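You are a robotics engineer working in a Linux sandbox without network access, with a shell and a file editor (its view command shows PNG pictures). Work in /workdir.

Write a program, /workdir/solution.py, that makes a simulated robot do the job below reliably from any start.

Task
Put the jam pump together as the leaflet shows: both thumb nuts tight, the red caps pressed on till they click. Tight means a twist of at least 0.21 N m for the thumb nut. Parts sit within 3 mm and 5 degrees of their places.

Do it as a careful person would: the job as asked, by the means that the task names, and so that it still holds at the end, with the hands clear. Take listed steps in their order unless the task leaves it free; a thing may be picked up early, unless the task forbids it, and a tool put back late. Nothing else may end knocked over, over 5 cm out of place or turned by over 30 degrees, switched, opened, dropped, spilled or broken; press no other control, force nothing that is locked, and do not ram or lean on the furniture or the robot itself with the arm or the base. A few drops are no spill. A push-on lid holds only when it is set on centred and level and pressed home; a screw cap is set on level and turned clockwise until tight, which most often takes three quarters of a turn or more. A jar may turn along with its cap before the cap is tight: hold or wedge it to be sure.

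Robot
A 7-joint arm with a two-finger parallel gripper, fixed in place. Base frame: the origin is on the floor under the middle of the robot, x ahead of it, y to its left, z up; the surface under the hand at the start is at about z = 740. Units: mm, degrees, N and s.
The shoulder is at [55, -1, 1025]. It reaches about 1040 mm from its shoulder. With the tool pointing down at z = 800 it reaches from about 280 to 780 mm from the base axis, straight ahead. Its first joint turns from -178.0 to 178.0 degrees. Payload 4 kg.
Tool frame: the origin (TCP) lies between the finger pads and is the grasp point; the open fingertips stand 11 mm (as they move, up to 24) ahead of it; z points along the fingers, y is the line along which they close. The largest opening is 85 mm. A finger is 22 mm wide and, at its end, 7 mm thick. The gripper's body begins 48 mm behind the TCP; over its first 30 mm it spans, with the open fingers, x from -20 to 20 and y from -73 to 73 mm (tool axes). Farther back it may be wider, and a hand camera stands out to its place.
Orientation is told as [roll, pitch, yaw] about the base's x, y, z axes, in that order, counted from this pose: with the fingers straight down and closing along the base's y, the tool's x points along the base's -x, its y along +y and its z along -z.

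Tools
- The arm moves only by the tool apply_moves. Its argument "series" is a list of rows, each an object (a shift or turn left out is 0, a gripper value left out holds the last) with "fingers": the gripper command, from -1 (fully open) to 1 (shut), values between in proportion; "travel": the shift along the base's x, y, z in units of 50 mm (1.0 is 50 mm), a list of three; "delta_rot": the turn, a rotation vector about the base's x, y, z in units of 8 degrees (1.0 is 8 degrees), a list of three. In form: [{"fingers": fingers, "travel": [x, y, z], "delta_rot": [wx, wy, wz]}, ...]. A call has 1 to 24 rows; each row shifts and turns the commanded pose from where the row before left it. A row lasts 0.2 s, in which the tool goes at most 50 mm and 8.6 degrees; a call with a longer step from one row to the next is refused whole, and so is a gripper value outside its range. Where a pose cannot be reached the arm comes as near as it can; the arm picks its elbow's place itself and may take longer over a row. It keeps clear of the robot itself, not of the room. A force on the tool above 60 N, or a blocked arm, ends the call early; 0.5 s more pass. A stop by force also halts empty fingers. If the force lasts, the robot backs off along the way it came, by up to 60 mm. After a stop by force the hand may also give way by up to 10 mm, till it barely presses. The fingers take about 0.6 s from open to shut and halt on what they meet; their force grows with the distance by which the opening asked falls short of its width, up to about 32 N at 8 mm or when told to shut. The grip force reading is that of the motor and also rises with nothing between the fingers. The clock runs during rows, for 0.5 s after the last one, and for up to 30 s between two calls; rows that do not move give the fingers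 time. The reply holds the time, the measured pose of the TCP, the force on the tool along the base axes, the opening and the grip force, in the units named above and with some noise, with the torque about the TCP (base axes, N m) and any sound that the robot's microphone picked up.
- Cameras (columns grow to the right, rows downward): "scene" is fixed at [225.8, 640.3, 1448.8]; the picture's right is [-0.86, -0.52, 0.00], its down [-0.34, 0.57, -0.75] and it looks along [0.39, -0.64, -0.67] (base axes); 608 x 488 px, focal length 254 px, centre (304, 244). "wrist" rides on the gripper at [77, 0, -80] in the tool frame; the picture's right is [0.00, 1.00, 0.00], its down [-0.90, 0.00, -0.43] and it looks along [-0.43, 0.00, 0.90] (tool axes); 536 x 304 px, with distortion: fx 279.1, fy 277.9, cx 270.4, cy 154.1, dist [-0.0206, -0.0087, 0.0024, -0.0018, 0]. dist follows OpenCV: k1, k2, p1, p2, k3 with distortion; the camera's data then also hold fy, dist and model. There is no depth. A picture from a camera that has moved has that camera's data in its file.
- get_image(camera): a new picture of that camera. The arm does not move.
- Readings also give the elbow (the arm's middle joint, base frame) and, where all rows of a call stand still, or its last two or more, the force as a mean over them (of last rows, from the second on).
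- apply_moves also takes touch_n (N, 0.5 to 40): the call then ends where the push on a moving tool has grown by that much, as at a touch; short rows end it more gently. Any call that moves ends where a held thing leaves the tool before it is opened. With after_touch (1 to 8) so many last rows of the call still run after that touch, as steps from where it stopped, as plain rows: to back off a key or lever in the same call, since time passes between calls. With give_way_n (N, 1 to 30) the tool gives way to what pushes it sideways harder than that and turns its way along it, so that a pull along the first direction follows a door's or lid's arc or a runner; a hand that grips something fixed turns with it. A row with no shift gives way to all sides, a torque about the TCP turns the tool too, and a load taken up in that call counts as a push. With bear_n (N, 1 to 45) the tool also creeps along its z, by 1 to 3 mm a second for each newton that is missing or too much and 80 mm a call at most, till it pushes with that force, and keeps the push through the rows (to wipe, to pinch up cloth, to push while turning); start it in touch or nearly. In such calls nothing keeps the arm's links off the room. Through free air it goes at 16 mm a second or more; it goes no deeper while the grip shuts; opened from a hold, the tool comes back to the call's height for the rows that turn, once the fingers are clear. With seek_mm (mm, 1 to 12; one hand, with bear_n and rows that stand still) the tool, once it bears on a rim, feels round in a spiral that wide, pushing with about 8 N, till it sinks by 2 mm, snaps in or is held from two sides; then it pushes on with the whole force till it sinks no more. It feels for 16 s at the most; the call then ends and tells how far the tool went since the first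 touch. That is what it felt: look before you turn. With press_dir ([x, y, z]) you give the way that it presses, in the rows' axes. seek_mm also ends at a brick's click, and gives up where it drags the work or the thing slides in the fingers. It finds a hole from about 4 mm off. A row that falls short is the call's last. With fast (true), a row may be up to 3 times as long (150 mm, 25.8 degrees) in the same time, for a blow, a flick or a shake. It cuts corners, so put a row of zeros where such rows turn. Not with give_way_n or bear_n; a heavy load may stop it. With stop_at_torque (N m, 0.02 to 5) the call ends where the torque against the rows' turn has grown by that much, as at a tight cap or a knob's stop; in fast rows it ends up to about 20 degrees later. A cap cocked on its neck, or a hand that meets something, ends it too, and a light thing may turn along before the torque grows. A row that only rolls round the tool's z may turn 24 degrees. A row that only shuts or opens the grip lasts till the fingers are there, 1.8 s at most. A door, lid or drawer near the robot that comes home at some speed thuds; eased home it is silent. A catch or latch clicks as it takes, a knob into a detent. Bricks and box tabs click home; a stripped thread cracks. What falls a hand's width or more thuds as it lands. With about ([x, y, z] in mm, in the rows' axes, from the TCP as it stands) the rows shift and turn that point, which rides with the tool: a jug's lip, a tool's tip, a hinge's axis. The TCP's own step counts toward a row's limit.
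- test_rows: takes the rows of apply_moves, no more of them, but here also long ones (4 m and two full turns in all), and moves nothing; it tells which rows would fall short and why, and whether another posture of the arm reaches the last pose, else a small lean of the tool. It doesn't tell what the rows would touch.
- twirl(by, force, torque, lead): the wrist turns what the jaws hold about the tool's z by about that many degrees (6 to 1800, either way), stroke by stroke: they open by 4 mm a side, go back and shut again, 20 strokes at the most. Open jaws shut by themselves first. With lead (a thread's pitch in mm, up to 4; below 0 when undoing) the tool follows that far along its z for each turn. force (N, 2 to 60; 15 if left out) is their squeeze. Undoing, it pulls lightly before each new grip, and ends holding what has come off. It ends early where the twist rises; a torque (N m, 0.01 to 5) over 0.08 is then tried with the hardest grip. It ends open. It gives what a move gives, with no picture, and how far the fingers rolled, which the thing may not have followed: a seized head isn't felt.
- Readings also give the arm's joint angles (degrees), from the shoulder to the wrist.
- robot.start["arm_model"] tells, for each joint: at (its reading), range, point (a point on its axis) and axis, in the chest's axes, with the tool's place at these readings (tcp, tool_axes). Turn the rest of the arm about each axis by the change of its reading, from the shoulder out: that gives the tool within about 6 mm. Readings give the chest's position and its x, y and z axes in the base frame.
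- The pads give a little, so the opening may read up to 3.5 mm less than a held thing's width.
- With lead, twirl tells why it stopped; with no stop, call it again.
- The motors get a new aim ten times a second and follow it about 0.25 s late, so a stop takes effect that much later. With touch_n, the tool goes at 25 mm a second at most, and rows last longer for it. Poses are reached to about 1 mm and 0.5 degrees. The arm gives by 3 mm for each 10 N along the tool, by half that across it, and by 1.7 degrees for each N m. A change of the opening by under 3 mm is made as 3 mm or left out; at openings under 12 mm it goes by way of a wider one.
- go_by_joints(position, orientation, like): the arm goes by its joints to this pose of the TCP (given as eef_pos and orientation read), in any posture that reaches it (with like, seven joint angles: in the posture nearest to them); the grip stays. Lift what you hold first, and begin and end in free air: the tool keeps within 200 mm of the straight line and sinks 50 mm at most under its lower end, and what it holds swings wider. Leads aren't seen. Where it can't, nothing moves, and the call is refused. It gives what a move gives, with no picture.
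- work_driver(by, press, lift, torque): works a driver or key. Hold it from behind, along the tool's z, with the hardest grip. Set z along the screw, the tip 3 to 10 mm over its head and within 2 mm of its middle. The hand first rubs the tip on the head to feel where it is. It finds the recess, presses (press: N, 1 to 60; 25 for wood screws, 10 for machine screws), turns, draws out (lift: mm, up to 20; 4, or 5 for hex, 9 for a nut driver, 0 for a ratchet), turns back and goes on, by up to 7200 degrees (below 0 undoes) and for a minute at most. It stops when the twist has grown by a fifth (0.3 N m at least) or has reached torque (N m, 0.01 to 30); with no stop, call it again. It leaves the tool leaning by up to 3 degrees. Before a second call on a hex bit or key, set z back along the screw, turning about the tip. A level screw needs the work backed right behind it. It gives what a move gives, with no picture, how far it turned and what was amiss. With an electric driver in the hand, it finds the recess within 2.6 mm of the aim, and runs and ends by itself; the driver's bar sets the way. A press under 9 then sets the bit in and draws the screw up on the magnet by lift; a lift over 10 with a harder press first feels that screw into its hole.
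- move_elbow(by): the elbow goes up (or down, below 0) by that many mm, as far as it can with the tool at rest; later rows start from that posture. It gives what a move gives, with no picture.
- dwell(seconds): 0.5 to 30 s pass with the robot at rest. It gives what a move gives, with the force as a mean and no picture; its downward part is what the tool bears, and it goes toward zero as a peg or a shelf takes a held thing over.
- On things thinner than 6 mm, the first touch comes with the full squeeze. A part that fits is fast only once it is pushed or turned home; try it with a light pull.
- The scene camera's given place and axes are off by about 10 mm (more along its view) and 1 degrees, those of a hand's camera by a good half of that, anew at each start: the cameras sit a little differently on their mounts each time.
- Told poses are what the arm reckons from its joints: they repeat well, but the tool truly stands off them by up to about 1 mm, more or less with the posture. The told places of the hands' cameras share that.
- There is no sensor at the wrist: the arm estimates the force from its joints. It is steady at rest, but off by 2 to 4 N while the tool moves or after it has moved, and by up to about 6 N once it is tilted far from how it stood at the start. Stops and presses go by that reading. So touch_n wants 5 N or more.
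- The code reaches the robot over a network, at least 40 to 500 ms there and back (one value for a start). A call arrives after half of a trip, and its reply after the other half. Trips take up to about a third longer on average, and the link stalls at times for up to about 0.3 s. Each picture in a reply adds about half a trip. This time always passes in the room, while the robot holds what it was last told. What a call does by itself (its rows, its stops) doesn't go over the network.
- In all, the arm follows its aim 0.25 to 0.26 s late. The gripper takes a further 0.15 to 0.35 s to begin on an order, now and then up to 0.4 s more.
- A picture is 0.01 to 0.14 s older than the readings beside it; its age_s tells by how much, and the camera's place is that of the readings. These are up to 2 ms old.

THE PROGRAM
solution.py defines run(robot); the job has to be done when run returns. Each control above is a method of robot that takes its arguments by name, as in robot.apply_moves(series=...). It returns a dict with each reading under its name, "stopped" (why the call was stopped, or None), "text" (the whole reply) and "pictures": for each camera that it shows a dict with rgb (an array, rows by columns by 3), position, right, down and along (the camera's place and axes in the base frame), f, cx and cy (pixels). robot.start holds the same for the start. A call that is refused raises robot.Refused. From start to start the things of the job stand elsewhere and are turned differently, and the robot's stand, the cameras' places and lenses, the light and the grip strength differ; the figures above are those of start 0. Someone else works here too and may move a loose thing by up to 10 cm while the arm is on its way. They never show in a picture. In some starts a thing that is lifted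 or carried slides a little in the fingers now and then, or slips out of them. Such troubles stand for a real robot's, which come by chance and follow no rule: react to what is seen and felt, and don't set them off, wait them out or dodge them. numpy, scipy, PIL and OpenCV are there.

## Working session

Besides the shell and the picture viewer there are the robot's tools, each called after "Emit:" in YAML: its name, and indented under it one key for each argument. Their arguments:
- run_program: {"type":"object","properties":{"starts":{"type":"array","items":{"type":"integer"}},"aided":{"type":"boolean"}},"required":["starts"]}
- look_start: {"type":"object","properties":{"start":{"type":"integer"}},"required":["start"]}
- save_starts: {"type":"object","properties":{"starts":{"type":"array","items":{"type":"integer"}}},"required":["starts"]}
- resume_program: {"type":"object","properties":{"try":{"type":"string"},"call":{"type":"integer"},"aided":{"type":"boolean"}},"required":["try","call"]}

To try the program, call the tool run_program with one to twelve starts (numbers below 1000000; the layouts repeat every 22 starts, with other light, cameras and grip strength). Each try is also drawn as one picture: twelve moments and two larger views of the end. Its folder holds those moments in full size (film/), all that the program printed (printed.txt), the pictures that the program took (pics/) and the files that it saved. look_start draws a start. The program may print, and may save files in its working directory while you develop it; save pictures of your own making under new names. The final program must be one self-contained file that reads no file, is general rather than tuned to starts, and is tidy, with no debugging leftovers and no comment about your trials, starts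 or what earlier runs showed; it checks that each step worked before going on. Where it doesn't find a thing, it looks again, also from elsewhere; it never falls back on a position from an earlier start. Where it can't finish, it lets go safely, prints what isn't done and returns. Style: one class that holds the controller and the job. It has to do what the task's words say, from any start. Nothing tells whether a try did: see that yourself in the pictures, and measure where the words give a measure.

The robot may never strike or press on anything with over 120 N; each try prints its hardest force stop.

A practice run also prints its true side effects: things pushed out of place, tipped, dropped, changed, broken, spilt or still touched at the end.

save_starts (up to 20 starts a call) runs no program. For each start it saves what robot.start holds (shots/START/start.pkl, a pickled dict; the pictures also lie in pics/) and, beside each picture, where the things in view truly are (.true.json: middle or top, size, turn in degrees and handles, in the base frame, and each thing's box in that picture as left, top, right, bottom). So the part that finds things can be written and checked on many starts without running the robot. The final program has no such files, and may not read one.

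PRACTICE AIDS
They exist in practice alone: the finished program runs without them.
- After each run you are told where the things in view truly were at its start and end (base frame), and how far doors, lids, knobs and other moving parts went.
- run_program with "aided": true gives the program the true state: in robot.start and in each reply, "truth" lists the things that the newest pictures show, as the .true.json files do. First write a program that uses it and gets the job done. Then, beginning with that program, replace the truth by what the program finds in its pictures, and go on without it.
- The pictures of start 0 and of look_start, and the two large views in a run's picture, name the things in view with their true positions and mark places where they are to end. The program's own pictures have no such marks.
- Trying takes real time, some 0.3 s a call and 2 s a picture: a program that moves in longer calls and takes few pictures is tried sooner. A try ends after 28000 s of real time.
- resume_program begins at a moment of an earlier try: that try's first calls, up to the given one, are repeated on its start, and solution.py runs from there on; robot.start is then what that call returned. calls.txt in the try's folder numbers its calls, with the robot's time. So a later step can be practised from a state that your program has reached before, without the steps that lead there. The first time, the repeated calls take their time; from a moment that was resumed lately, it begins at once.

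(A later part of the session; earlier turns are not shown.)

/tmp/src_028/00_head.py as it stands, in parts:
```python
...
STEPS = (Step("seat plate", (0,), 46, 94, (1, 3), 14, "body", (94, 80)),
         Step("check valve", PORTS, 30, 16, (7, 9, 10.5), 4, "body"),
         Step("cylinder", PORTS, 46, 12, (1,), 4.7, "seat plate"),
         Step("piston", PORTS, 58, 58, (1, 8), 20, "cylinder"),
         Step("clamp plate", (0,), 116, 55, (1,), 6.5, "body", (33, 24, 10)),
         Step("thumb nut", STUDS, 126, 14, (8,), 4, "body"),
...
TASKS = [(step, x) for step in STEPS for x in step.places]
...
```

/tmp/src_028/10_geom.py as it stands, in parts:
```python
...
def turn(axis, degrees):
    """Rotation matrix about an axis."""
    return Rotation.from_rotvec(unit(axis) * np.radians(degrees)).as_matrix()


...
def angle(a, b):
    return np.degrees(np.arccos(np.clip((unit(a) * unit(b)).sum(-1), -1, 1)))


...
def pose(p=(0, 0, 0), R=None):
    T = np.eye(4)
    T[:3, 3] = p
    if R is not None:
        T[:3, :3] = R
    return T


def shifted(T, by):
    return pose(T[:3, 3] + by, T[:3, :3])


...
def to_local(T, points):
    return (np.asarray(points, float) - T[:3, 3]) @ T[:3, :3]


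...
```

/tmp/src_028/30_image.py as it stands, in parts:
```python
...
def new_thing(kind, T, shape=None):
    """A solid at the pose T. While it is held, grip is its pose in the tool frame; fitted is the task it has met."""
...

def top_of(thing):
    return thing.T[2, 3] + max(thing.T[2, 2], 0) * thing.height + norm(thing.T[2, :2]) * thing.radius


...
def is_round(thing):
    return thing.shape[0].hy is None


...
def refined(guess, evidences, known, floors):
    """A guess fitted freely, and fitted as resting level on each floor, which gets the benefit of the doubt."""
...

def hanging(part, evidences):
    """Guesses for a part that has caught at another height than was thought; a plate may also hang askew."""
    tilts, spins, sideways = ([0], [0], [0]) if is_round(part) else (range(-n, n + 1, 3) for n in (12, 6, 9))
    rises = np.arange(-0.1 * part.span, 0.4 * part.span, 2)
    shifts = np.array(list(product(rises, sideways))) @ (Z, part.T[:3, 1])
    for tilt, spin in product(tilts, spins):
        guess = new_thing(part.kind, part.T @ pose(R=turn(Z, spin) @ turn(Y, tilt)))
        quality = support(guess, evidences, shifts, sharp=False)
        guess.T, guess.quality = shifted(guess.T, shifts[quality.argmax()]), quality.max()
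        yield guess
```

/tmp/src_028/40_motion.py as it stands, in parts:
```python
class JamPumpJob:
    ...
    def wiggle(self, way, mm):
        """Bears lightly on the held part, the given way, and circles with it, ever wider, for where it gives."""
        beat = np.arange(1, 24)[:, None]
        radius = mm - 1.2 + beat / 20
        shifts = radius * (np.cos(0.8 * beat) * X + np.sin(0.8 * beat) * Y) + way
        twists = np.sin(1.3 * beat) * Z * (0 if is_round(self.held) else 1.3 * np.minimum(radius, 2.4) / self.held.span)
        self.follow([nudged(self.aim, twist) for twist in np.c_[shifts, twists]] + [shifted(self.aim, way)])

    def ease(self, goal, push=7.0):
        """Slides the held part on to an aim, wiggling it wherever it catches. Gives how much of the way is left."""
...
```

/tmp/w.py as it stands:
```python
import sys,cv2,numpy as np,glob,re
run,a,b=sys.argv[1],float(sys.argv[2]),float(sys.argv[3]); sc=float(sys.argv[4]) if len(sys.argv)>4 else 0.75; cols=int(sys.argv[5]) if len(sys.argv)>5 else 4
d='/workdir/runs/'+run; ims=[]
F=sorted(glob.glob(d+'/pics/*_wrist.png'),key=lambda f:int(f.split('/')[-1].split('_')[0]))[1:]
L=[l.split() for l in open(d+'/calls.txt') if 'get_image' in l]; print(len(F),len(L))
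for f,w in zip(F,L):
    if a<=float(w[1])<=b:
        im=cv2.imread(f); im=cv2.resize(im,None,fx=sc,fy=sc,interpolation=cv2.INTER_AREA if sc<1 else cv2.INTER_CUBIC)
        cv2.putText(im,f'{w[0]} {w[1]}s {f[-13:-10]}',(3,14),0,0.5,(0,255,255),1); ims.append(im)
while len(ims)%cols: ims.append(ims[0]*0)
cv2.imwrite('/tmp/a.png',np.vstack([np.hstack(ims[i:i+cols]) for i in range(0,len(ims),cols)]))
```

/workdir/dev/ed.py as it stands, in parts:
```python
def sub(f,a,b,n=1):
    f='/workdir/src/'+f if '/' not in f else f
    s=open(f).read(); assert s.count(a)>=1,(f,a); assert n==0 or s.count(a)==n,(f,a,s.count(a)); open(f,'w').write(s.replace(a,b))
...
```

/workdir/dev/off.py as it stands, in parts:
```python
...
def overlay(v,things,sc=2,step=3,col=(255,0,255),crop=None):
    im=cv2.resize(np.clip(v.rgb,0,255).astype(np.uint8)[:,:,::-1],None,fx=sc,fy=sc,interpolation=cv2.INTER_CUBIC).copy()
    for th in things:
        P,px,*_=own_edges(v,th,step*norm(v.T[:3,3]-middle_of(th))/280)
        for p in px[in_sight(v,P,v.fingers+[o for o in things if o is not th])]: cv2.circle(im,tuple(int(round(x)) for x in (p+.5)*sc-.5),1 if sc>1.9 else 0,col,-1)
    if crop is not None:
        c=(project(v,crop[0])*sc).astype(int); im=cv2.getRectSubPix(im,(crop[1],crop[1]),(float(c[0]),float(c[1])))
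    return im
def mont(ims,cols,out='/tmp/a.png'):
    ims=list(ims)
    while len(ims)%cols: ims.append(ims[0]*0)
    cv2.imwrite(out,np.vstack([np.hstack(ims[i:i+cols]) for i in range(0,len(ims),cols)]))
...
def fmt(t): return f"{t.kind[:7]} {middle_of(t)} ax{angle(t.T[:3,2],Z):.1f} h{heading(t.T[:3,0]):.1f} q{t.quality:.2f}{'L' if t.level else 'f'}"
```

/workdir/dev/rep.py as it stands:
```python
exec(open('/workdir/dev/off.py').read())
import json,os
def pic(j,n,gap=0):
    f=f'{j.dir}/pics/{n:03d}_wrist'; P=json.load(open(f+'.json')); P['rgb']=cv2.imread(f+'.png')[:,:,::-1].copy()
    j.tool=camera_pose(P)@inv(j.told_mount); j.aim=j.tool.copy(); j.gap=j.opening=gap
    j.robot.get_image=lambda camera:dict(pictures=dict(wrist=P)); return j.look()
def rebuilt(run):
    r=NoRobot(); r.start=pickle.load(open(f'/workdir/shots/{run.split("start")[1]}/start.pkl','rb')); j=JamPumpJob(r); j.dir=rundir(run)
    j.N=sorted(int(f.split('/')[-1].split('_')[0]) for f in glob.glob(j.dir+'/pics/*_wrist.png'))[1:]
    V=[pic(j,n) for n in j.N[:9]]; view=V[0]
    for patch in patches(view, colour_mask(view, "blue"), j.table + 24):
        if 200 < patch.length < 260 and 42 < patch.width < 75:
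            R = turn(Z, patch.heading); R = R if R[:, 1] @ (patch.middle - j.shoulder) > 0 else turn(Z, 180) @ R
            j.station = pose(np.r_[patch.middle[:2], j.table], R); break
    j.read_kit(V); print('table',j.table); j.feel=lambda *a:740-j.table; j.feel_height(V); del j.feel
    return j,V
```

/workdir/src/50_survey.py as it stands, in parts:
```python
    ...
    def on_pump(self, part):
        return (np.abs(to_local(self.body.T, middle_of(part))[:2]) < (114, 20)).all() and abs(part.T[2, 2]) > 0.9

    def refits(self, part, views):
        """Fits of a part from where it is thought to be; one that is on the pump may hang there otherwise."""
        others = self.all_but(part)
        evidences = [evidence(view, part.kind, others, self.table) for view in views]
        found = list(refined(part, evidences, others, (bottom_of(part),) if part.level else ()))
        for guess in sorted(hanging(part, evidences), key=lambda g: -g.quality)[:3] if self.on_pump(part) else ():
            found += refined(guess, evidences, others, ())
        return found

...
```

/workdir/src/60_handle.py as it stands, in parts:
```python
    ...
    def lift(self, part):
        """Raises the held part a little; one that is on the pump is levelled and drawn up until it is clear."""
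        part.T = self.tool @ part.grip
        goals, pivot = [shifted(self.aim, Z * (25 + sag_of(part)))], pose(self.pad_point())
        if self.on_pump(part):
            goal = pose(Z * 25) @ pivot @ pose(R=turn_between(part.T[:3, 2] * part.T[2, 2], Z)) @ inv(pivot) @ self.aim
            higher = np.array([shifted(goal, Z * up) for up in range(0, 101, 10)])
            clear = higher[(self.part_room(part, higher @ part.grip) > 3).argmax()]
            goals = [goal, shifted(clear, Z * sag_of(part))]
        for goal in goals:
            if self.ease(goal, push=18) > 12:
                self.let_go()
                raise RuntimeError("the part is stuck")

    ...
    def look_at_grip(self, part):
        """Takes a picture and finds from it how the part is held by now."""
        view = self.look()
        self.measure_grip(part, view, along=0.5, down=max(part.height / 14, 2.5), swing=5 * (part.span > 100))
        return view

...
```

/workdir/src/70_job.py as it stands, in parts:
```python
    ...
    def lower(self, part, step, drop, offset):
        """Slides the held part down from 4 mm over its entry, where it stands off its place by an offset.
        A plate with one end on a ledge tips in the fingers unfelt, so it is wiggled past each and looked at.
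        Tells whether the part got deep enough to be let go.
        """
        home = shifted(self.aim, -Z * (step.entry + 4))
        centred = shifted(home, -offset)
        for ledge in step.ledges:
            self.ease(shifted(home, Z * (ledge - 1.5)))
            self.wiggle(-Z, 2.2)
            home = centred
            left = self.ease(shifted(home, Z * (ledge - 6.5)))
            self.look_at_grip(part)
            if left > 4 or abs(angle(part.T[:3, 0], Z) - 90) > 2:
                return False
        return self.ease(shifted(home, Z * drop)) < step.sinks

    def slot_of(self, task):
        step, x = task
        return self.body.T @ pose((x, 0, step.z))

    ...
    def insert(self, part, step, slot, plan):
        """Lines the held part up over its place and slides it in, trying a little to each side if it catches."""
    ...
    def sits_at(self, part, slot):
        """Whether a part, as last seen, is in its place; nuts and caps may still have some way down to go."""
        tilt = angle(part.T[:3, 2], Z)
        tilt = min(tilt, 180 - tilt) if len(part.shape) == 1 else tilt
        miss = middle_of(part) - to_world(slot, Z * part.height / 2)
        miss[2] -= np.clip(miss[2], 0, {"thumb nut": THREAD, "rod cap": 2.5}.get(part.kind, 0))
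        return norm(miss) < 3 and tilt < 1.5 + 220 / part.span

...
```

View /tmp/a.png

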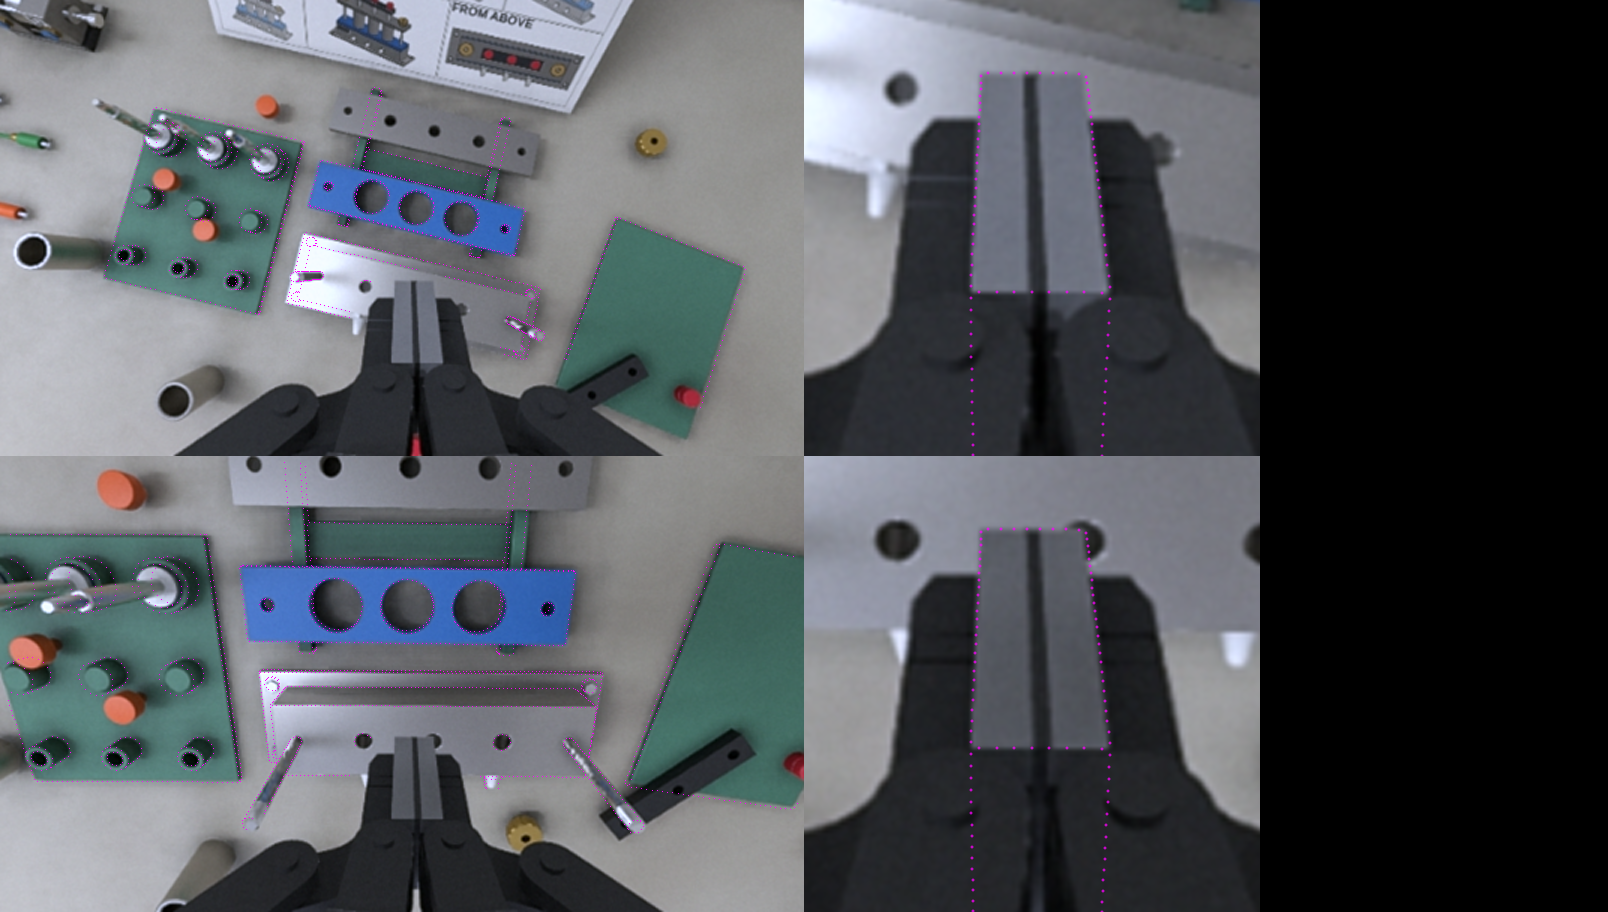

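```bash
cd /workdir; grep get_image runs/029_start167/calls.txt | tail -52 | tr '\n' ';' | sed 's/ s get_image//g'; python3 /tmp/w.py 029_start167 600 800 0.55 6; cat src/40_motion.py
```

```text
262 523.7;264 527.7;266 538.2;270 544.4;273 550.2;281 563.3;285 571.4;289 579.7;293 583.8;295 588.8;297 592.9;300 599.9;302 604.5;307 611.3;311 616.9;313 619.6;315 622.4;317 628.0;319 634.0;321 640.9;325 646.6;328 653.1;337 672.1;340 680.7;342 686.7;346 691.9;350 698.6;352 703.4;354 705.8;356 709.4;358 711.8;360 714.4;362 717.3;364 720.1;366 723.9;368 726.8;370 729.0;372 731.6;374 735.5;376 737.7;378 739.7;380 741.9;382 745.3;384 748.4;386 751.4;388 754.0;390 756.2;392 758.8;394 760.9;396 763.4;398 765.8;400 768.0;136 136


class JamPumpJob:
    """The controller and the job. A RuntimeError stands for a step that did not work."""

    def __init__(self, robot):
        self.robot = robot
        self.note(robot.start)
        self.aim = self.tool.copy()
        self.opening = WIDEST
        model = robot.start["arm_model"]
        points = np.array(model["point"]) + robot.start["chest position"]
        self.shoulder = np.r_[points[0, :2], points[1, 2]]
        self.upper_arm, self.forearm = norm(points[3] - points[1]), norm(points[5] - points[3])
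        self.hand_length = norm(self.tool[:3, 3] - points[5])
        self.told_mount = inv(self.tool) @ camera_pose(robot.start["pictures"]["wrist"])
        self.mount = self.told_mount.copy()
        self.table = 740.0
        self.balance = None
        self.things = []
        self.held = self.jostled = None
        self.clicked, self.setbacks = False, 0
        self.station = self.body = self.rack = None

    # ------------------------------------------------------------ the robot

    def note(self, reply):
        self.reply = reply
        R = Rotation.from_euler("xyz", reply["orientation"], degrees=True).as_matrix() @ FINGERS_DOWN
        self.tool = pose(reply["eef_pos"], R)
        self.gap = reply["finger_gap"]
        self.force = np.array(reply.get("mean force", reply["force"]), float)

    def command(self, control, **arguments):
        try:
            reply = getattr(self.robot, control)(**arguments)
        except self.robot.Refused as refusal:
            raise RuntimeError(f"{control} was refused: {refusal}") from refusal
        if "eef_pos" in reply:
            self.note(reply)
        self.clicked |= any(sound in str(reply.get("heard")) for sound in ("snap", "click"))
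        return reply

    def follow(self, poses, rest=0, **options):
        """Runs through the poses, one a row, then rests for some rows. Tells whether it got to the end."""
        poses = list(poses)
        poses += [poses[-1] if poses else self.aim] * rest
        fingers = float(np.clip(1 - 2 * self.opening / WIDEST, -1, 1))
        for first in range(0, len(poses), 24):
            rows, last = [], self.aim
            for T in poses[first:first + 24]:
                rows.append({"fingers": fingers, "travel": ((T[:3, 3] - last[:3, 3]) / 50).round(6).tolist(),
                             "delta_rot": (rotvec(T[:3, :3] @ last[:3, :3].T) / 8).round(6).tolist()})
                last = T
            reply = self.command("apply_moves", series=rows, **options)
            ended = bool(reply["stopped"]) or "out of reach" in reply["text"]
            if ended and "on the row's line" in reply["text"]:
                asked, made = twist_between(self.aim, last), self.tool[:3, 3] - self.aim[:3, 3]
                self.aim = nudged(self.aim, asked * (unit(asked[:3]) @ made) / max(norm(asked[:3]), 0.1))
            else:
                self.aim = self.tool.copy() if ended else last
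            if self.held and ("left the tool" in reply["text"] or self.gap < width_of(self.held.kind) - 5):
                self.held.T, self.held.lost = self.tool @ self.held.grip, True
                self.held = None
                raise RuntimeError("the part slipped out of the fingers")
            if ended:
                return False
        return True

    def move(self, goal, mm=45.0, rest=0, **options):
        return self.follow(between(self.aim, goal, mm, 8.0), rest, **options)

    def set_opening(self, opening):
        self.opening = opening
        self.follow([], rest=1)

    def settle(self, goal, point=(0, 0, 0), mm=0.5, degrees=2.0):
        """Goes to the goal in free air and corrects the aim until a point that rides with the tool is there."""
        self.move(goal)
        for _ in range(3):
            miss = to_world(goal, point) - to_world(self.tool, point)
            twist = rotvec(goal[:3, :3] @ self.tool[:3, :3].T)
            if norm(miss) > 5 or norm(miss * (1, 1, 0.6)) < mm and abs(twist[2]) < degrees and norm(twist) < 0.9:
                return
            twist = 0.7 * np.radians(twist * (1 if norm(twist[:2]) > 0.5 else Z))
            self.move(nudged(self.aim, np.r_[0.7 * miss - np.cross(twist, self.tool[:3, :3] @ point), twist]))

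    def advance(self, shift, push=8.0, mm=10.0):
        """Goes on by a shift for as long as a light push gets anywhere. Gives the part of the way that is left."""
        way, goal, end = unit(shift), shifted(self.aim, shift), self.tool[:3, 3] + shift
        for _ in range(6):
            before = self.tool[:3, 3]
            if self.move(goal, mm, touch_n=push) or way @ (self.tool[:3, 3] - before) < 1:
                break
        return way @ (end - self.tool[:3, 3])

    def wiggle(self, way, mm):
        """Bears lightly on the held part, the given way, and circles with it, ever wider, for where it gives."""
        beat = np.arange(1, 24)[:, None]
        radius = mm - 1.2 + beat / 20
        shifts = radius * (np.cos(0.8 * beat) * X + np.sin(0.8 * beat) * Y) + way
        twists = np.sin(1.3 * beat) * Z * (0 if is_round(self.held) else 1.3 * np.minimum(radius, 2.4) / self.held.span)
        self.follow([nudged(self.aim, twist) for twist in np.c_[shifts, twists]] + [shifted(self.aim, way)])

    def ease(self, goal, push=7.0):
        """Slides the held part on to an aim, wiggling it wherever it catches. Gives how much of the way is left."""
        shift = goal[:3, 3] - self.aim[:3, 3]
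        way, end, left, catches = unit(shift), self.tool[:3, 3] + shift, norm(shift), 0
        for _ in range(10):
            arrived = self.move(goal, 5, touch_n=push)
            before, left = left, way @ (end - self.tool[:3, 3])
            catches = catches + 1 if before - left < 7 else 1
            if arrived or left < 1.8 or catches > 2:
                break
            self.wiggle(way, 1.2 + 1.2 * catches)
        return left

    def roll(self, degrees, lead=0.0, pace=23.5, **options):
        """Rolls the tool about its z, following a thread of this lead. Gives how many degrees it got."""
        start, steps = self.tool, np.linspace(0, degrees, int(abs(degrees) / pace) + 2)[1:]
        if self.follow([self.aim @ pose(Z * lead * a / 360, turn(Z, a)) for a in steps], **options):
            return degrees
        return degrees / 2 + wrap(heading(self.tool[:3, 0] @ start[:3, :3]) - degrees / 2)

    def back_off(self, mm=40.0):
        self.move(self.aim @ pose(-Z * mm), mm=20)

    # ------------------------------------------------------------ reach and room

    def posture(self, poses):
        """Joint angles, elbow and wrist for tool poses (n, 4, 4), with the elbow straight up."""
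        R = poses[:, :3, :3]
        wrist = poses[:, :3, 3] - R[:, :, 2] * self.hand_length
        arm, a, b = wrist - self.shoulder, self.upper_arm, self.forearm
        q1 = np.arctan2(arm[:, 1], arm[:, 0])
        q4 = np.arccos(np.clip(((arm ** 2).sum(1) - a * a - b * b) / (2 * a * b), -1, 1))
        q2 = np.arctan2(norm(arm[:, :2], axis=1), arm[:, 2]) - np.arctan2(b * np.sin(q4), a + b * np.cos(q4))
        M = Rotation.from_euler("ZY", np.c_[q1, q2 + q4]).inv().as_matrix() @ R * (-1, -1, 1)
        joints = np.c_[q1, q2, 0 * q1, q4, -np.arctan2(M[:, 1, 2], M[:, 0, 2]),
                       np.arccos(np.clip(M[:, 2, 2], -1, 1)), -np.arctan2(M[:, 2, 1], -M[:, 2, 0])]
        bent_back = np.abs(joints[:, 4]) > 1.8
        joints[bent_back, 4:] = np.radians(wrap(np.degrees(joints[bent_back, 4:]) * (1, -1, 1) + (180, 0, 180)))
        elbow = self.shoulder + a * np.c_[np.sin(q2) * np.cos(q1), np.sin(q2) * np.sin(q1), np.cos(q2)]
        return np.degrees(joints), elbow, wrist

    def reachable(self, poses):
        q = self.posture(np.array(poses))[0]
        in_range = ((q > (-165, -60, -1, 14, -105, -55, -164)) & (q < (165, 120, 1, 142, 105, 113, 164))).all(1)
        roll = q[:, 6] + q[:, 4] * np.cos(np.radians(q[:, 5]))
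        return in_range & (np.abs(roll) < 164) & ((q[:, 5] > -12) | (np.abs(q[:, 4]) < 35))

    def clearance(self, centres, radii=0.0, ignore=(), table=True):
        """The room around spheres in the base frame, counted up to 60 mm."""
        room = np.minimum(centres[..., 2] - self.table - radii, 60) if table else np.full(centres.shape[:-1], 60.0)
        radii = np.broadcast_to(radii, room.shape)
        for thing in self.things:
            if thing is self.held or thing.lost or any(thing is other for other in ignore):
                continue
            near = norm(centres - thing.T[:3, 3], axis=-1) - radii < thing.radius + 60
            near &= centres[..., 2] - radii < top_of(thing) + 60
            if near.any():
                distance = distance_to(thing.shape, to_local(thing.T, centres[near])) - radii[near]
                room[near] = np.minimum(room[near], distance)
        return room

    def hand_room(self, poses, gap, ignore=(), table=True):
        """The least room around hand and forearm at each pose. All but the fingers keep 5 mm more."""
        poses, spheres = np.array(poses), hand_spheres(gap)
        centres = spheres[:, :3] @ poses[:, :3, :3].transpose(0, 2, 1) + poses[:, None, :3, 3]
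        _, elbow, wrist = self.posture(poses)
        forearm = wrist[:, None] + np.array([0.2, 0.4, 0.7])[:, None] * (elbow - wrist)[:, None]
        radii = np.r_[spheres[:, 3] + 5 * (spheres[:, 3] > 15), 58, 58, 58]
        return self.clearance(np.concatenate([centres, forearm], 1), radii, ignore, table).min(1)

    def part_room(self, thing, poses, ignore=(), table=True):
        """The least room around a part at each of its poses."""
        poses = np.array(poses)
        points = hull_of(thing.kind) @ poses[:, :3, :3].transpose(0, 2, 1) + poses[:, None, :3, 3]
        return self.clearance(points, 0.0, (thing, *ignore), table).min(1)

    def swing(self, start, goal):
        """Poses from start to goal round the shoulder, with the wrist rolling the way that its range allows."""
        def split(T):
            arm = T[:3, 3] - self.shoulder
            local = turn(Z, -heading(arm)) @ T[:3, :3]
            lean = turn_between(-Z, local[:, 2])
            joint = self.posture(T[None])[0][0, 6]
            roll = joint + wrap(heading((lean.T @ local)[:, 0]) - joint)
            return np.r_[heading(arm), norm(arm[:2]), T[2, 3], roll, rotvec(lean)]

        def join(s):
            R = Rotation.from_rotvec(s[4:], degrees=True).as_matrix() @ turn(Z, s[3] + 180) @ FINGERS_DOWN
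            return pose(np.r_[self.shoulder[:2], s[2]] + turn(Z, s[0]) @ X * s[1], turn(Z, s[0]) @ R)

        a, b = split(start), split(goal)
        rough = [join(a + (b - a) * k) for k in np.linspace(0, 1, 7)]
        pace = max(max(norm(B[:3, 3] - A[:3, 3]) / 47, norm(rotvec(B[:3, :3] @ A[:3, :3].T)) / 8.1)
                   for A, B in zip(rough, rough[1:]))
        n = max(1, int(np.ceil(6 * pace)))
        return [join(a + (b - a) * (i + 1) / n) for i in range(n)]

    def raised(self, T, height):
        """The pose lifted to at least this height, and drawn in or righted as far as arm and wrist then ask."""
        T = shifted(T, Z * max(0.0, height - T[2, 3]))
        across = np.cross(T[:3, 3] - self.shoulder, Z)
        righted = np.array([pose(T[:3, 3], turn(across, degrees) @ T[:3, :3]) for degrees in range(0, 61, 3)])
        T = righted[(self.posture(righted)[0][:, 5] < 115).argmax()]
        arm = T[:3, 3] - T[:3, 2] * self.hand_length - self.shoulder
        span = np.sqrt(max((self.upper_arm + self.forearm - 5) ** 2 - arm[2] ** 2, 0))
        return shifted(T, -unit(arm * (1, 1, 0)) * max(0.0, norm(arm[:2]) - span))

    def travel(self, goal):
        """Goes to the goal through free air: up as far as needed, across and down."""
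        def room_at(poses):
            room = self.hand_room(poses, max(self.gap, self.opening))
            for sag in {0, sag_of(self.held)} if self.held else ():
                room = np.minimum(room, self.part_room(self.held, pose(-Z * sag) @ poses @ self.held.grip))
            return room

        if norm(self.tool[:3, 3] - self.aim[:3, 3]) > 1.5 or norm(rotvec(self.tool[:3, :3] @ self.aim[:3, :3].T)) > 1:
            self.aim = self.tool.copy()
        wanted = min(18.0, room_at([self.aim, goal]).min() - 1)
        best, most = None, -np.inf
        low = min(self.aim[2, 3], goal[2, 3])
        if not self.held and norm(goal[:2, 3] - self.aim[:2, 3]) > 150:
            low = max(low, self.table + 115)
        for height in np.arange(low, max(low, self.table + 400) + 1, 25):
            up, over = self.raised(self.aim, height), self.raised(goal, height)
            across = self.swing(up, over)
            path = [*between(self.aim, up, 45, 8), up] if up[2, 3] > self.aim[2, 3] else []
            path += across + ([over] if over[2, 3] > goal[2, 3] else []) + between(over, goal, 45, 8)
            fine = [T for A, B in zip([self.aim] + path, path) for T in between(A, B, 16, 4.5)]
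            from_ends = [min(norm(T[:2, 3] - E[:2, 3]) for E in (self.aim, goal)) for T in fine]
            spare = (room_at(fine) - np.minimum(wanted + 0.4 * np.array(from_ends), 22)).min()
            if spare > min(most + 0.5, 0):
                best, most = path, spare
            if spare > 0:
                break
        if most < -14:
            raise RuntimeError("there is no free way for the hand")
        path = [T for A, B in zip([self.aim] + best, best) for T in between(A, B, 49.5, 8.5)]
        if not self.follow(path):
            raise RuntimeError(f"the arm stopped on its way: {self.reply['stopped'] or 'out of reach'}")

    def straighten_arm(self):
        """Brings elbow and wrist back to the posture that the planning expects, if they have drifted from it."""
        joints, elbow, _ = self.posture(self.tool[None])
        if norm(elbow[0] - self.reply["elbow"]) > 130 or abs(joints[0, 4] - self.reply["joint angles"][4]) > 90:
            bearing = heading(self.body.T[:3, 3] - self.shoulder)
            goal = pose(np.r_[self.shoulder[:2], self.table + 340] + turn(Z, bearing) @ X * 470,
                        turn(Z, bearing) @ turn(Y, -15) @ turn(Z, 180) @ FINGERS_DOWN)
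            self.move(self.raised(self.aim, self.table + 260))
            self.move(pose((self.aim[:3, 3] + goal[:3, 3]) / 2, self.aim[:3, :3]))
            self.go_by_joints(goal)

    def go_by_joints(self, goal):
        angles = Rotation.from_matrix(goal[:3, :3] @ FINGERS_DOWN).as_euler("xyz", degrees=True)
        self.command("go_by_joints", position=goal[:3, 3].tolist(), orientation=angles.tolist(),
                     like=self.posture(goal[None])[0][0].tolist())
        self.aim = goal if norm(self.tool[:3, 3] - goal[:3, 3]) < 2 else self.tool.copy()

    def effort(self, poses):
        """About how many seconds it takes to get to each pose."""
        now = self.posture(self.aim[None])[0]
        return (np.abs(self.posture(np.array(poses))[0] - now) / (25, 25, 25, 40, 40, 40, 40)).max(1)

    def pointing_down_at(self, point, gap, ignore=()):
        """The upright tool pose that has its fingertips at a point and most room around the hand."""
        poses = np.array([pose(point + Z * fingertip(gap), turn(Z, a) @ FINGERS_DOWN) for a in range(0, 360, 10)])
        room = self.hand_room(poses @ pose(-Z * 12), max(gap, self.opening), ignore)
        costs = self.effort(poses) + np.abs(self.posture(poses)[0][:, 6]) / 60 - np.minimum(room, 12)
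        return poses[np.argmin(costs + 100 * ~self.reachable(poses))]

    def viewpoint(self, target, distance, side=0.0, lean=0.0):
        """A tool pose that shows the target from about this distance, side (a heading) and lean from above.
        After several setbacks in a row the choice is varied.
        """
        poses, costs = [], []
        wish = turn(Z, side) @ turn(Y, lean) @ Z
        inward = unit((self.shoulder - target) * (1, 1, 0))
        for pull, scale, inset in product((0, 0.2, 0.45, 0.8, -0.4, -0.9), (1, 1.25, 1.6), (10, 21)):
            back = unit(wish + pull * inward + 0.5 * abs(pull) * Z)
            base = turn_between(-Z, -back) @ FINGERS_DOWN @ turn(Y, inset)
            for R in Rotation.from_rotvec(np.outer(np.arange(0, 360, 15), back), degrees=True).as_matrix() @ base:
                poses.append(pose(target + back * distance * scale - R @ self.mount[:3, 3], R))
                costs.append(12 * abs(pull) + 8 * (scale - 1) + 0.3 * (inset < 15) + 4 * (1 + R[2, 2]))
        poses = np.array(poses)
        costs = costs + 0.6 * self.effort(poses) + np.abs(self.posture(poses)[0][:, 6]) / 200
        costs += np.random.default_rng(self.setbacks).random(len(costs)) * np.clip(3 * self.setbacks - 6, 0, 12)
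        usable = self.reachable(poses)
        poses = poses[usable][np.argsort(costs[usable])]
        for first in range(0, len(poses), 24):
            free = self.hand_room(poses[first:first + 24], max(self.gap, self.opening)) > 18
            if free.any():
                return poses[first + free.argmax()]
        raise RuntimeError("a place cannot be looked at")
```

View /tmp/a.png

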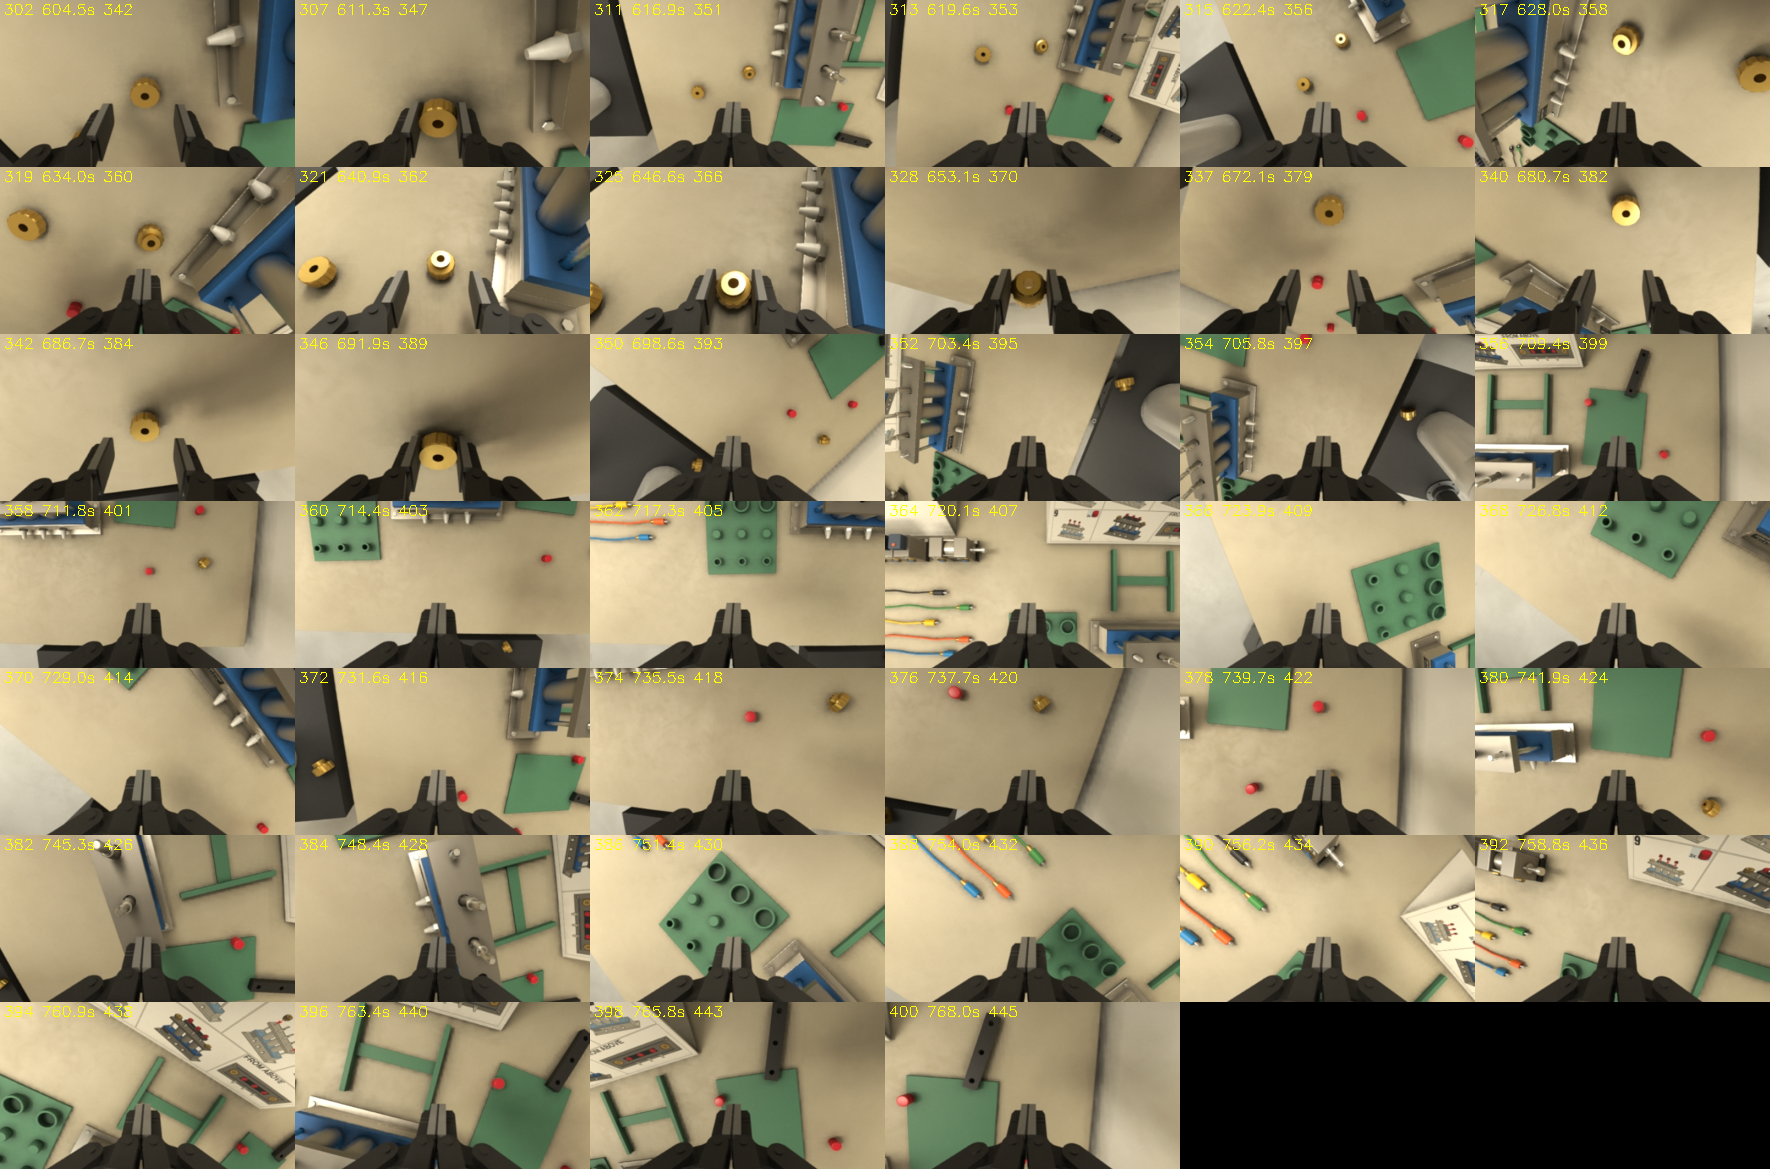

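```bash
cd /workdir; cat > /tmp/e.py <<'EOF'
import sys; sys.path.insert(0,'/workdir/dev')
from ed import *
sub('30_image.py','''def hanging(part, evidences):
    """Guesses for a part that has caught at another height than was thought; a plate may also hang askew."""
''','''def hanging(part, evidences, home):
    """Guesses for a part that has sunk to its home level or caught over it; a plate may also hang askew."""
''')
sub('30_image.py','''np.arange(-0.1 * part.span, 0.4 * part.span, 2)''','''np.arange(min(home - part.T[2, 3], -0.1 * part.span), 0.4 * part.span, 2)''')
sub('50_survey.py','''        for guess in sorted(hanging(part, evidences), key=lambda g: -g.quality)[:3] if self.on_pump(part) else ():
            found += refined(guess, evidences, others, ())
''','''        if self.on_pump(part):
            home = self.table + next(step.z for step in STEPS if step.kind == part.kind)
            for guess in sorted(hanging(part, evidences, home), key=lambda g: -g.quality)[:3]:
                found += refined(guess, evidences, others, ())
''')
EOF
python3 /tmp/e.py; cat runs/029_start171/printed.txt; cat > /tmp/t10.py <<'EOF'
exec(open('/workdir/dev/rep.py').read())
j,V=rebuilt('029_start171')
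j.things=[t for t in j.things if t.kind!='seat plate']
for task in TASKS[:10]:
    t=new_thing(task[0].kind,j.slot_of(task)); t.fitted=task; j.things.append(t)
slot=j.slot_of(TASKS[10])
W=[pic(j,n,57) for n in (342,344)]
for up,dx in ((0,0),(20,0),(35,3),(55,-3)):
    p=new_thing('clamp plate',slot@pose((dx,2,up),turn(Y,2))); p.level=False; j.things.append(p)
    f=j.refits(p,W); print(up,[fmt(x) for x in f]); j.things.pop()
best=max(f,key=lambda x:x.quality)
H=[pic(j,n,47) for n in j.N if 320<n<342]
print([ (n) for n in j.N if 320<n<342],[to_local(slot,h.tool[:3,3]) for h in H])
mont([overlay(v,[],1.2) for v in H]+[overlay(v,[best],1.2) for v in W],3)
EOF
python3 /tmp/t10.py; grep -n . runs/029_start171/calls.txt | sed -n 285,310p | cut -d: -f2 | tr '\n' ';'
```

```text
While trying to fit a clamp plate: the part is stuck.
Stopped: no clamp plate can be found. Not fitted: clamp plate, thumb nut, thumb nut, yoke bar, rod cap, rod cap, rod cap.
table 739.5014164772239
0 ['clamp p [ 576.66 -100.12  860.25] ax4.1 h-90.0 q0.30f', 'clamp p [ 576.5  -100.12  860.32] ax3.0 h-90.1 q0.35f', 'clamp p [ 576.51 -100.12  860.23] ax2.9 h-90.1 q0.35f', 'clamp p [ 576.6  -100.11  860.61] ax4.6 h-90.1 q0.29f']
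20 ['clamp p [575.22 -99.11 883.77] ax2.6 h-90.4 q-0.17f', 'clamp p [ 576.5  -100.12  860.32] ax3.0 h-90.1 q0.35f', 'clamp p [ 576.51 -100.12  860.23] ax2.9 h-90.1 q0.35f', 'clamp p [ 576.6  -100.11  860.61] ax4.6 h-90.1 q0.29f']
35 ['clamp p [ 574.9  -103.97  898.23] ax10.1 h-89.6 q-0.29f', 'clamp p [ 576.49 -100.22  860.36] ax3.0 h-90.1 q0.35f', 'clamp p [ 576.55 -100.25  860.72] ax4.2 h-90.1 q0.30f', 'clamp p [ 576.72 -100.35  861.04] ax6.9 h-90.2 q0.27f']
55 ['clamp p [579.75 -97.07 916.11] ax5.6 h-90.2 q-0.32f', 'clamp p [576.5  -98.97 860.4 ] ax3.2 h-90.2 q0.31f', 'clamp p [576.51 -99.38 860.22] ax2.9 h-90.1 q0.34f', 'clamp p [576.47 -98.27 862.96] ax6.3 h-90.0 q0.18f']
[321, 324, 332, 337] [array([  8.77, 195.5 , -84.21]), array([ 1.03, -0.15, 87.51]), array([ 1.55,  1.35, 51.27]), array([ 1.72,  2.89, 50.14])]
285 634.1 s apply_moves;286 635.2 s apply_moves;287 636.5 s apply_moves;288 637.7 s apply_moves;289 639.9 s apply_moves;290 645.6 s apply_moves;291 646.8 s apply_moves;292 647.3 s get_image;293 648.9 s apply_moves;294 654.6 s apply_moves;295 655.8 s apply_moves;296 656.3 s get_image;297 658.9 s apply_moves;298 660.4 s apply_moves;299 661.8 s apply_moves;300 664.0 s apply_moves;301 664.5 s get_image;302 669.3 s apply_moves;303 669.9 s get_image;304 678.6 s apply_moves;305 679.1 s get_image;306 681.5 s apply_moves;307 682.0 s get_image;308 684.4 s apply_moves;309 684.9 s get_image;310 717.9 s apply_moves;
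```

View /tmp/a.png

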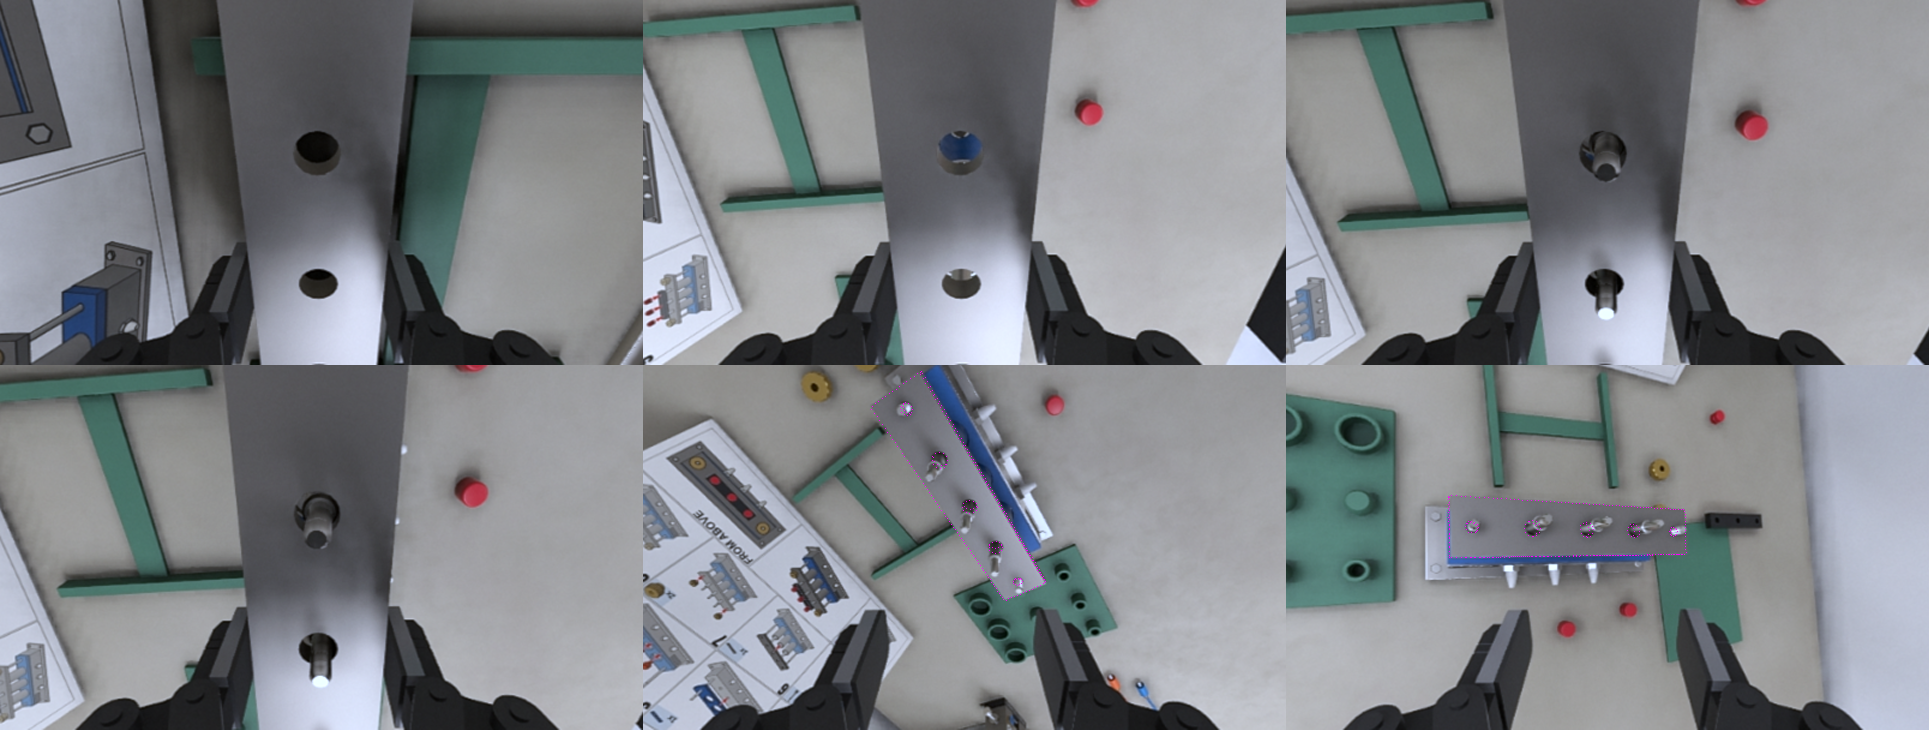

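```bash
cd /workdir; cat > /tmp/e.py <<'EOF'
import sys; sys.path.insert(0,'/workdir/dev')
from ed import *
sub('70_job.py','''        home = shifted(self.aim, -Z * (step.entry + 4))
        centred = shifted(home, -offset)
        for ledge in step.ledges:
            self.ease(shifted(home, Z * (ledge - 1.5)))
            self.wiggle(-Z, 2.2)
            home = centred
            left = self.ease(shifted(home, Z * (ledge - 6.5)))
            self.look_at_grip(part)
            if left > 4 or abs(angle(part.T[:3, 0], Z) - 90) > 2:
                return False
''','''        home, level = shifted(self.aim, -Z * (step.entry + 4)), self.tool[2, 3] - step.entry - 4
        centred = shifted(home, -offset)
        for ledge in step.ledges:
            for mm in (2.2, 3.6):
                self.ease(shifted(home, Z * (ledge - 1.5)))
                self.wiggle(-Z, mm)
                home = centred
                self.ease(shifted(home, Z * (ledge - 6.5)))
                past = self.tool[2, 3] - level < ledge - 2
                if past:
                    break
            self.look_at_grip(part)
            if not past or slope_of(part) > 2:
                return False
''')
sub('70_job.py','''        tilt = angle(part.T[:3, 2], Z)
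        tilt = min(tilt''','''        tilt = angle(part.T[:3, 2], Z) if is_round(part) else slope_of(part)
        tilt = min(tilt''')
sub('30_image.py','''def top_of(thing):''','''def slope_of(plate):
    return abs(angle(plate.T[:3, 0], Z) - 90)


def top_of(thing):''')
sub('60_handle.py','''            if self.ease(goal, push=18) > 12:
''','''            self.ease(goal, push=18)
            if goal[2, 3] - self.tool[2, 3] > 12:
''')
EOF
python3 /tmp/e.py; cat runs/029_start175/printed.txt; grep get_image runs/029_start175/calls.txt | sed -n 40,110p | tr '\n' ';' | sed 's/ s get_image//g'; python3 /tmp/w.py 029_start175 330 640 0.5 7
```

```text
While trying to fit a check valve: the part is no longer where it was.
While trying to fit a cylinder: the fingers met something on their way in.
While trying to fit a cylinder: the fingers met something on their way in.
While trying to fit a cylinder: the fingers met something on their way in.
While trying to fit a cylinder: the fingers met something on their way in.
While trying to fit a cylinder: the fingers met something on their way in.
While trying to fit a cylinder: the fingers met something on their way in.
While trying to fit a cylinder: the fingers met something on their way in.
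The jam pump is together, the nuts are tight and the caps have clicked.
123 274.5;125 278.2;127 286.7;129 291.3;131 294.8;133 299.7;135 301.9;137 305.9;139 310.0;141 313.3;143 319.4;147 324.3;150 331.5;158 339.6;161 347.9;163 351.5;165 356.2;167 362.1;171 367.6;174 373.4;180 380.0;182 384.4;184 387.5;186 393.3;188 398.9;192 404.5;195 411.2;200 416.6;202 421.4;204 425.9;206 429.7;208 435.1;213 443.0;215 447.2;217 453.5;222 461.6;224 465.4;226 470.9;231 480.6;233 485.2;235 490.1;240 497.9;242 502.7;244 508.3;249 516.9;251 522.0;253 528.0;258 535.6;260 539.2;262 544.3;267 552.3;269 555.6;271 562.1;275 567.8;279 577.6;284 582.8;286 585.6;288 589.2;290 593.1;292 601.8;297 608.0;300 614.1;308 624.2;310 628.2;311 629.0;313 633.4;315 637.8;317 647.3;322 653.5;325 660.9;330 668.2;172 172
```

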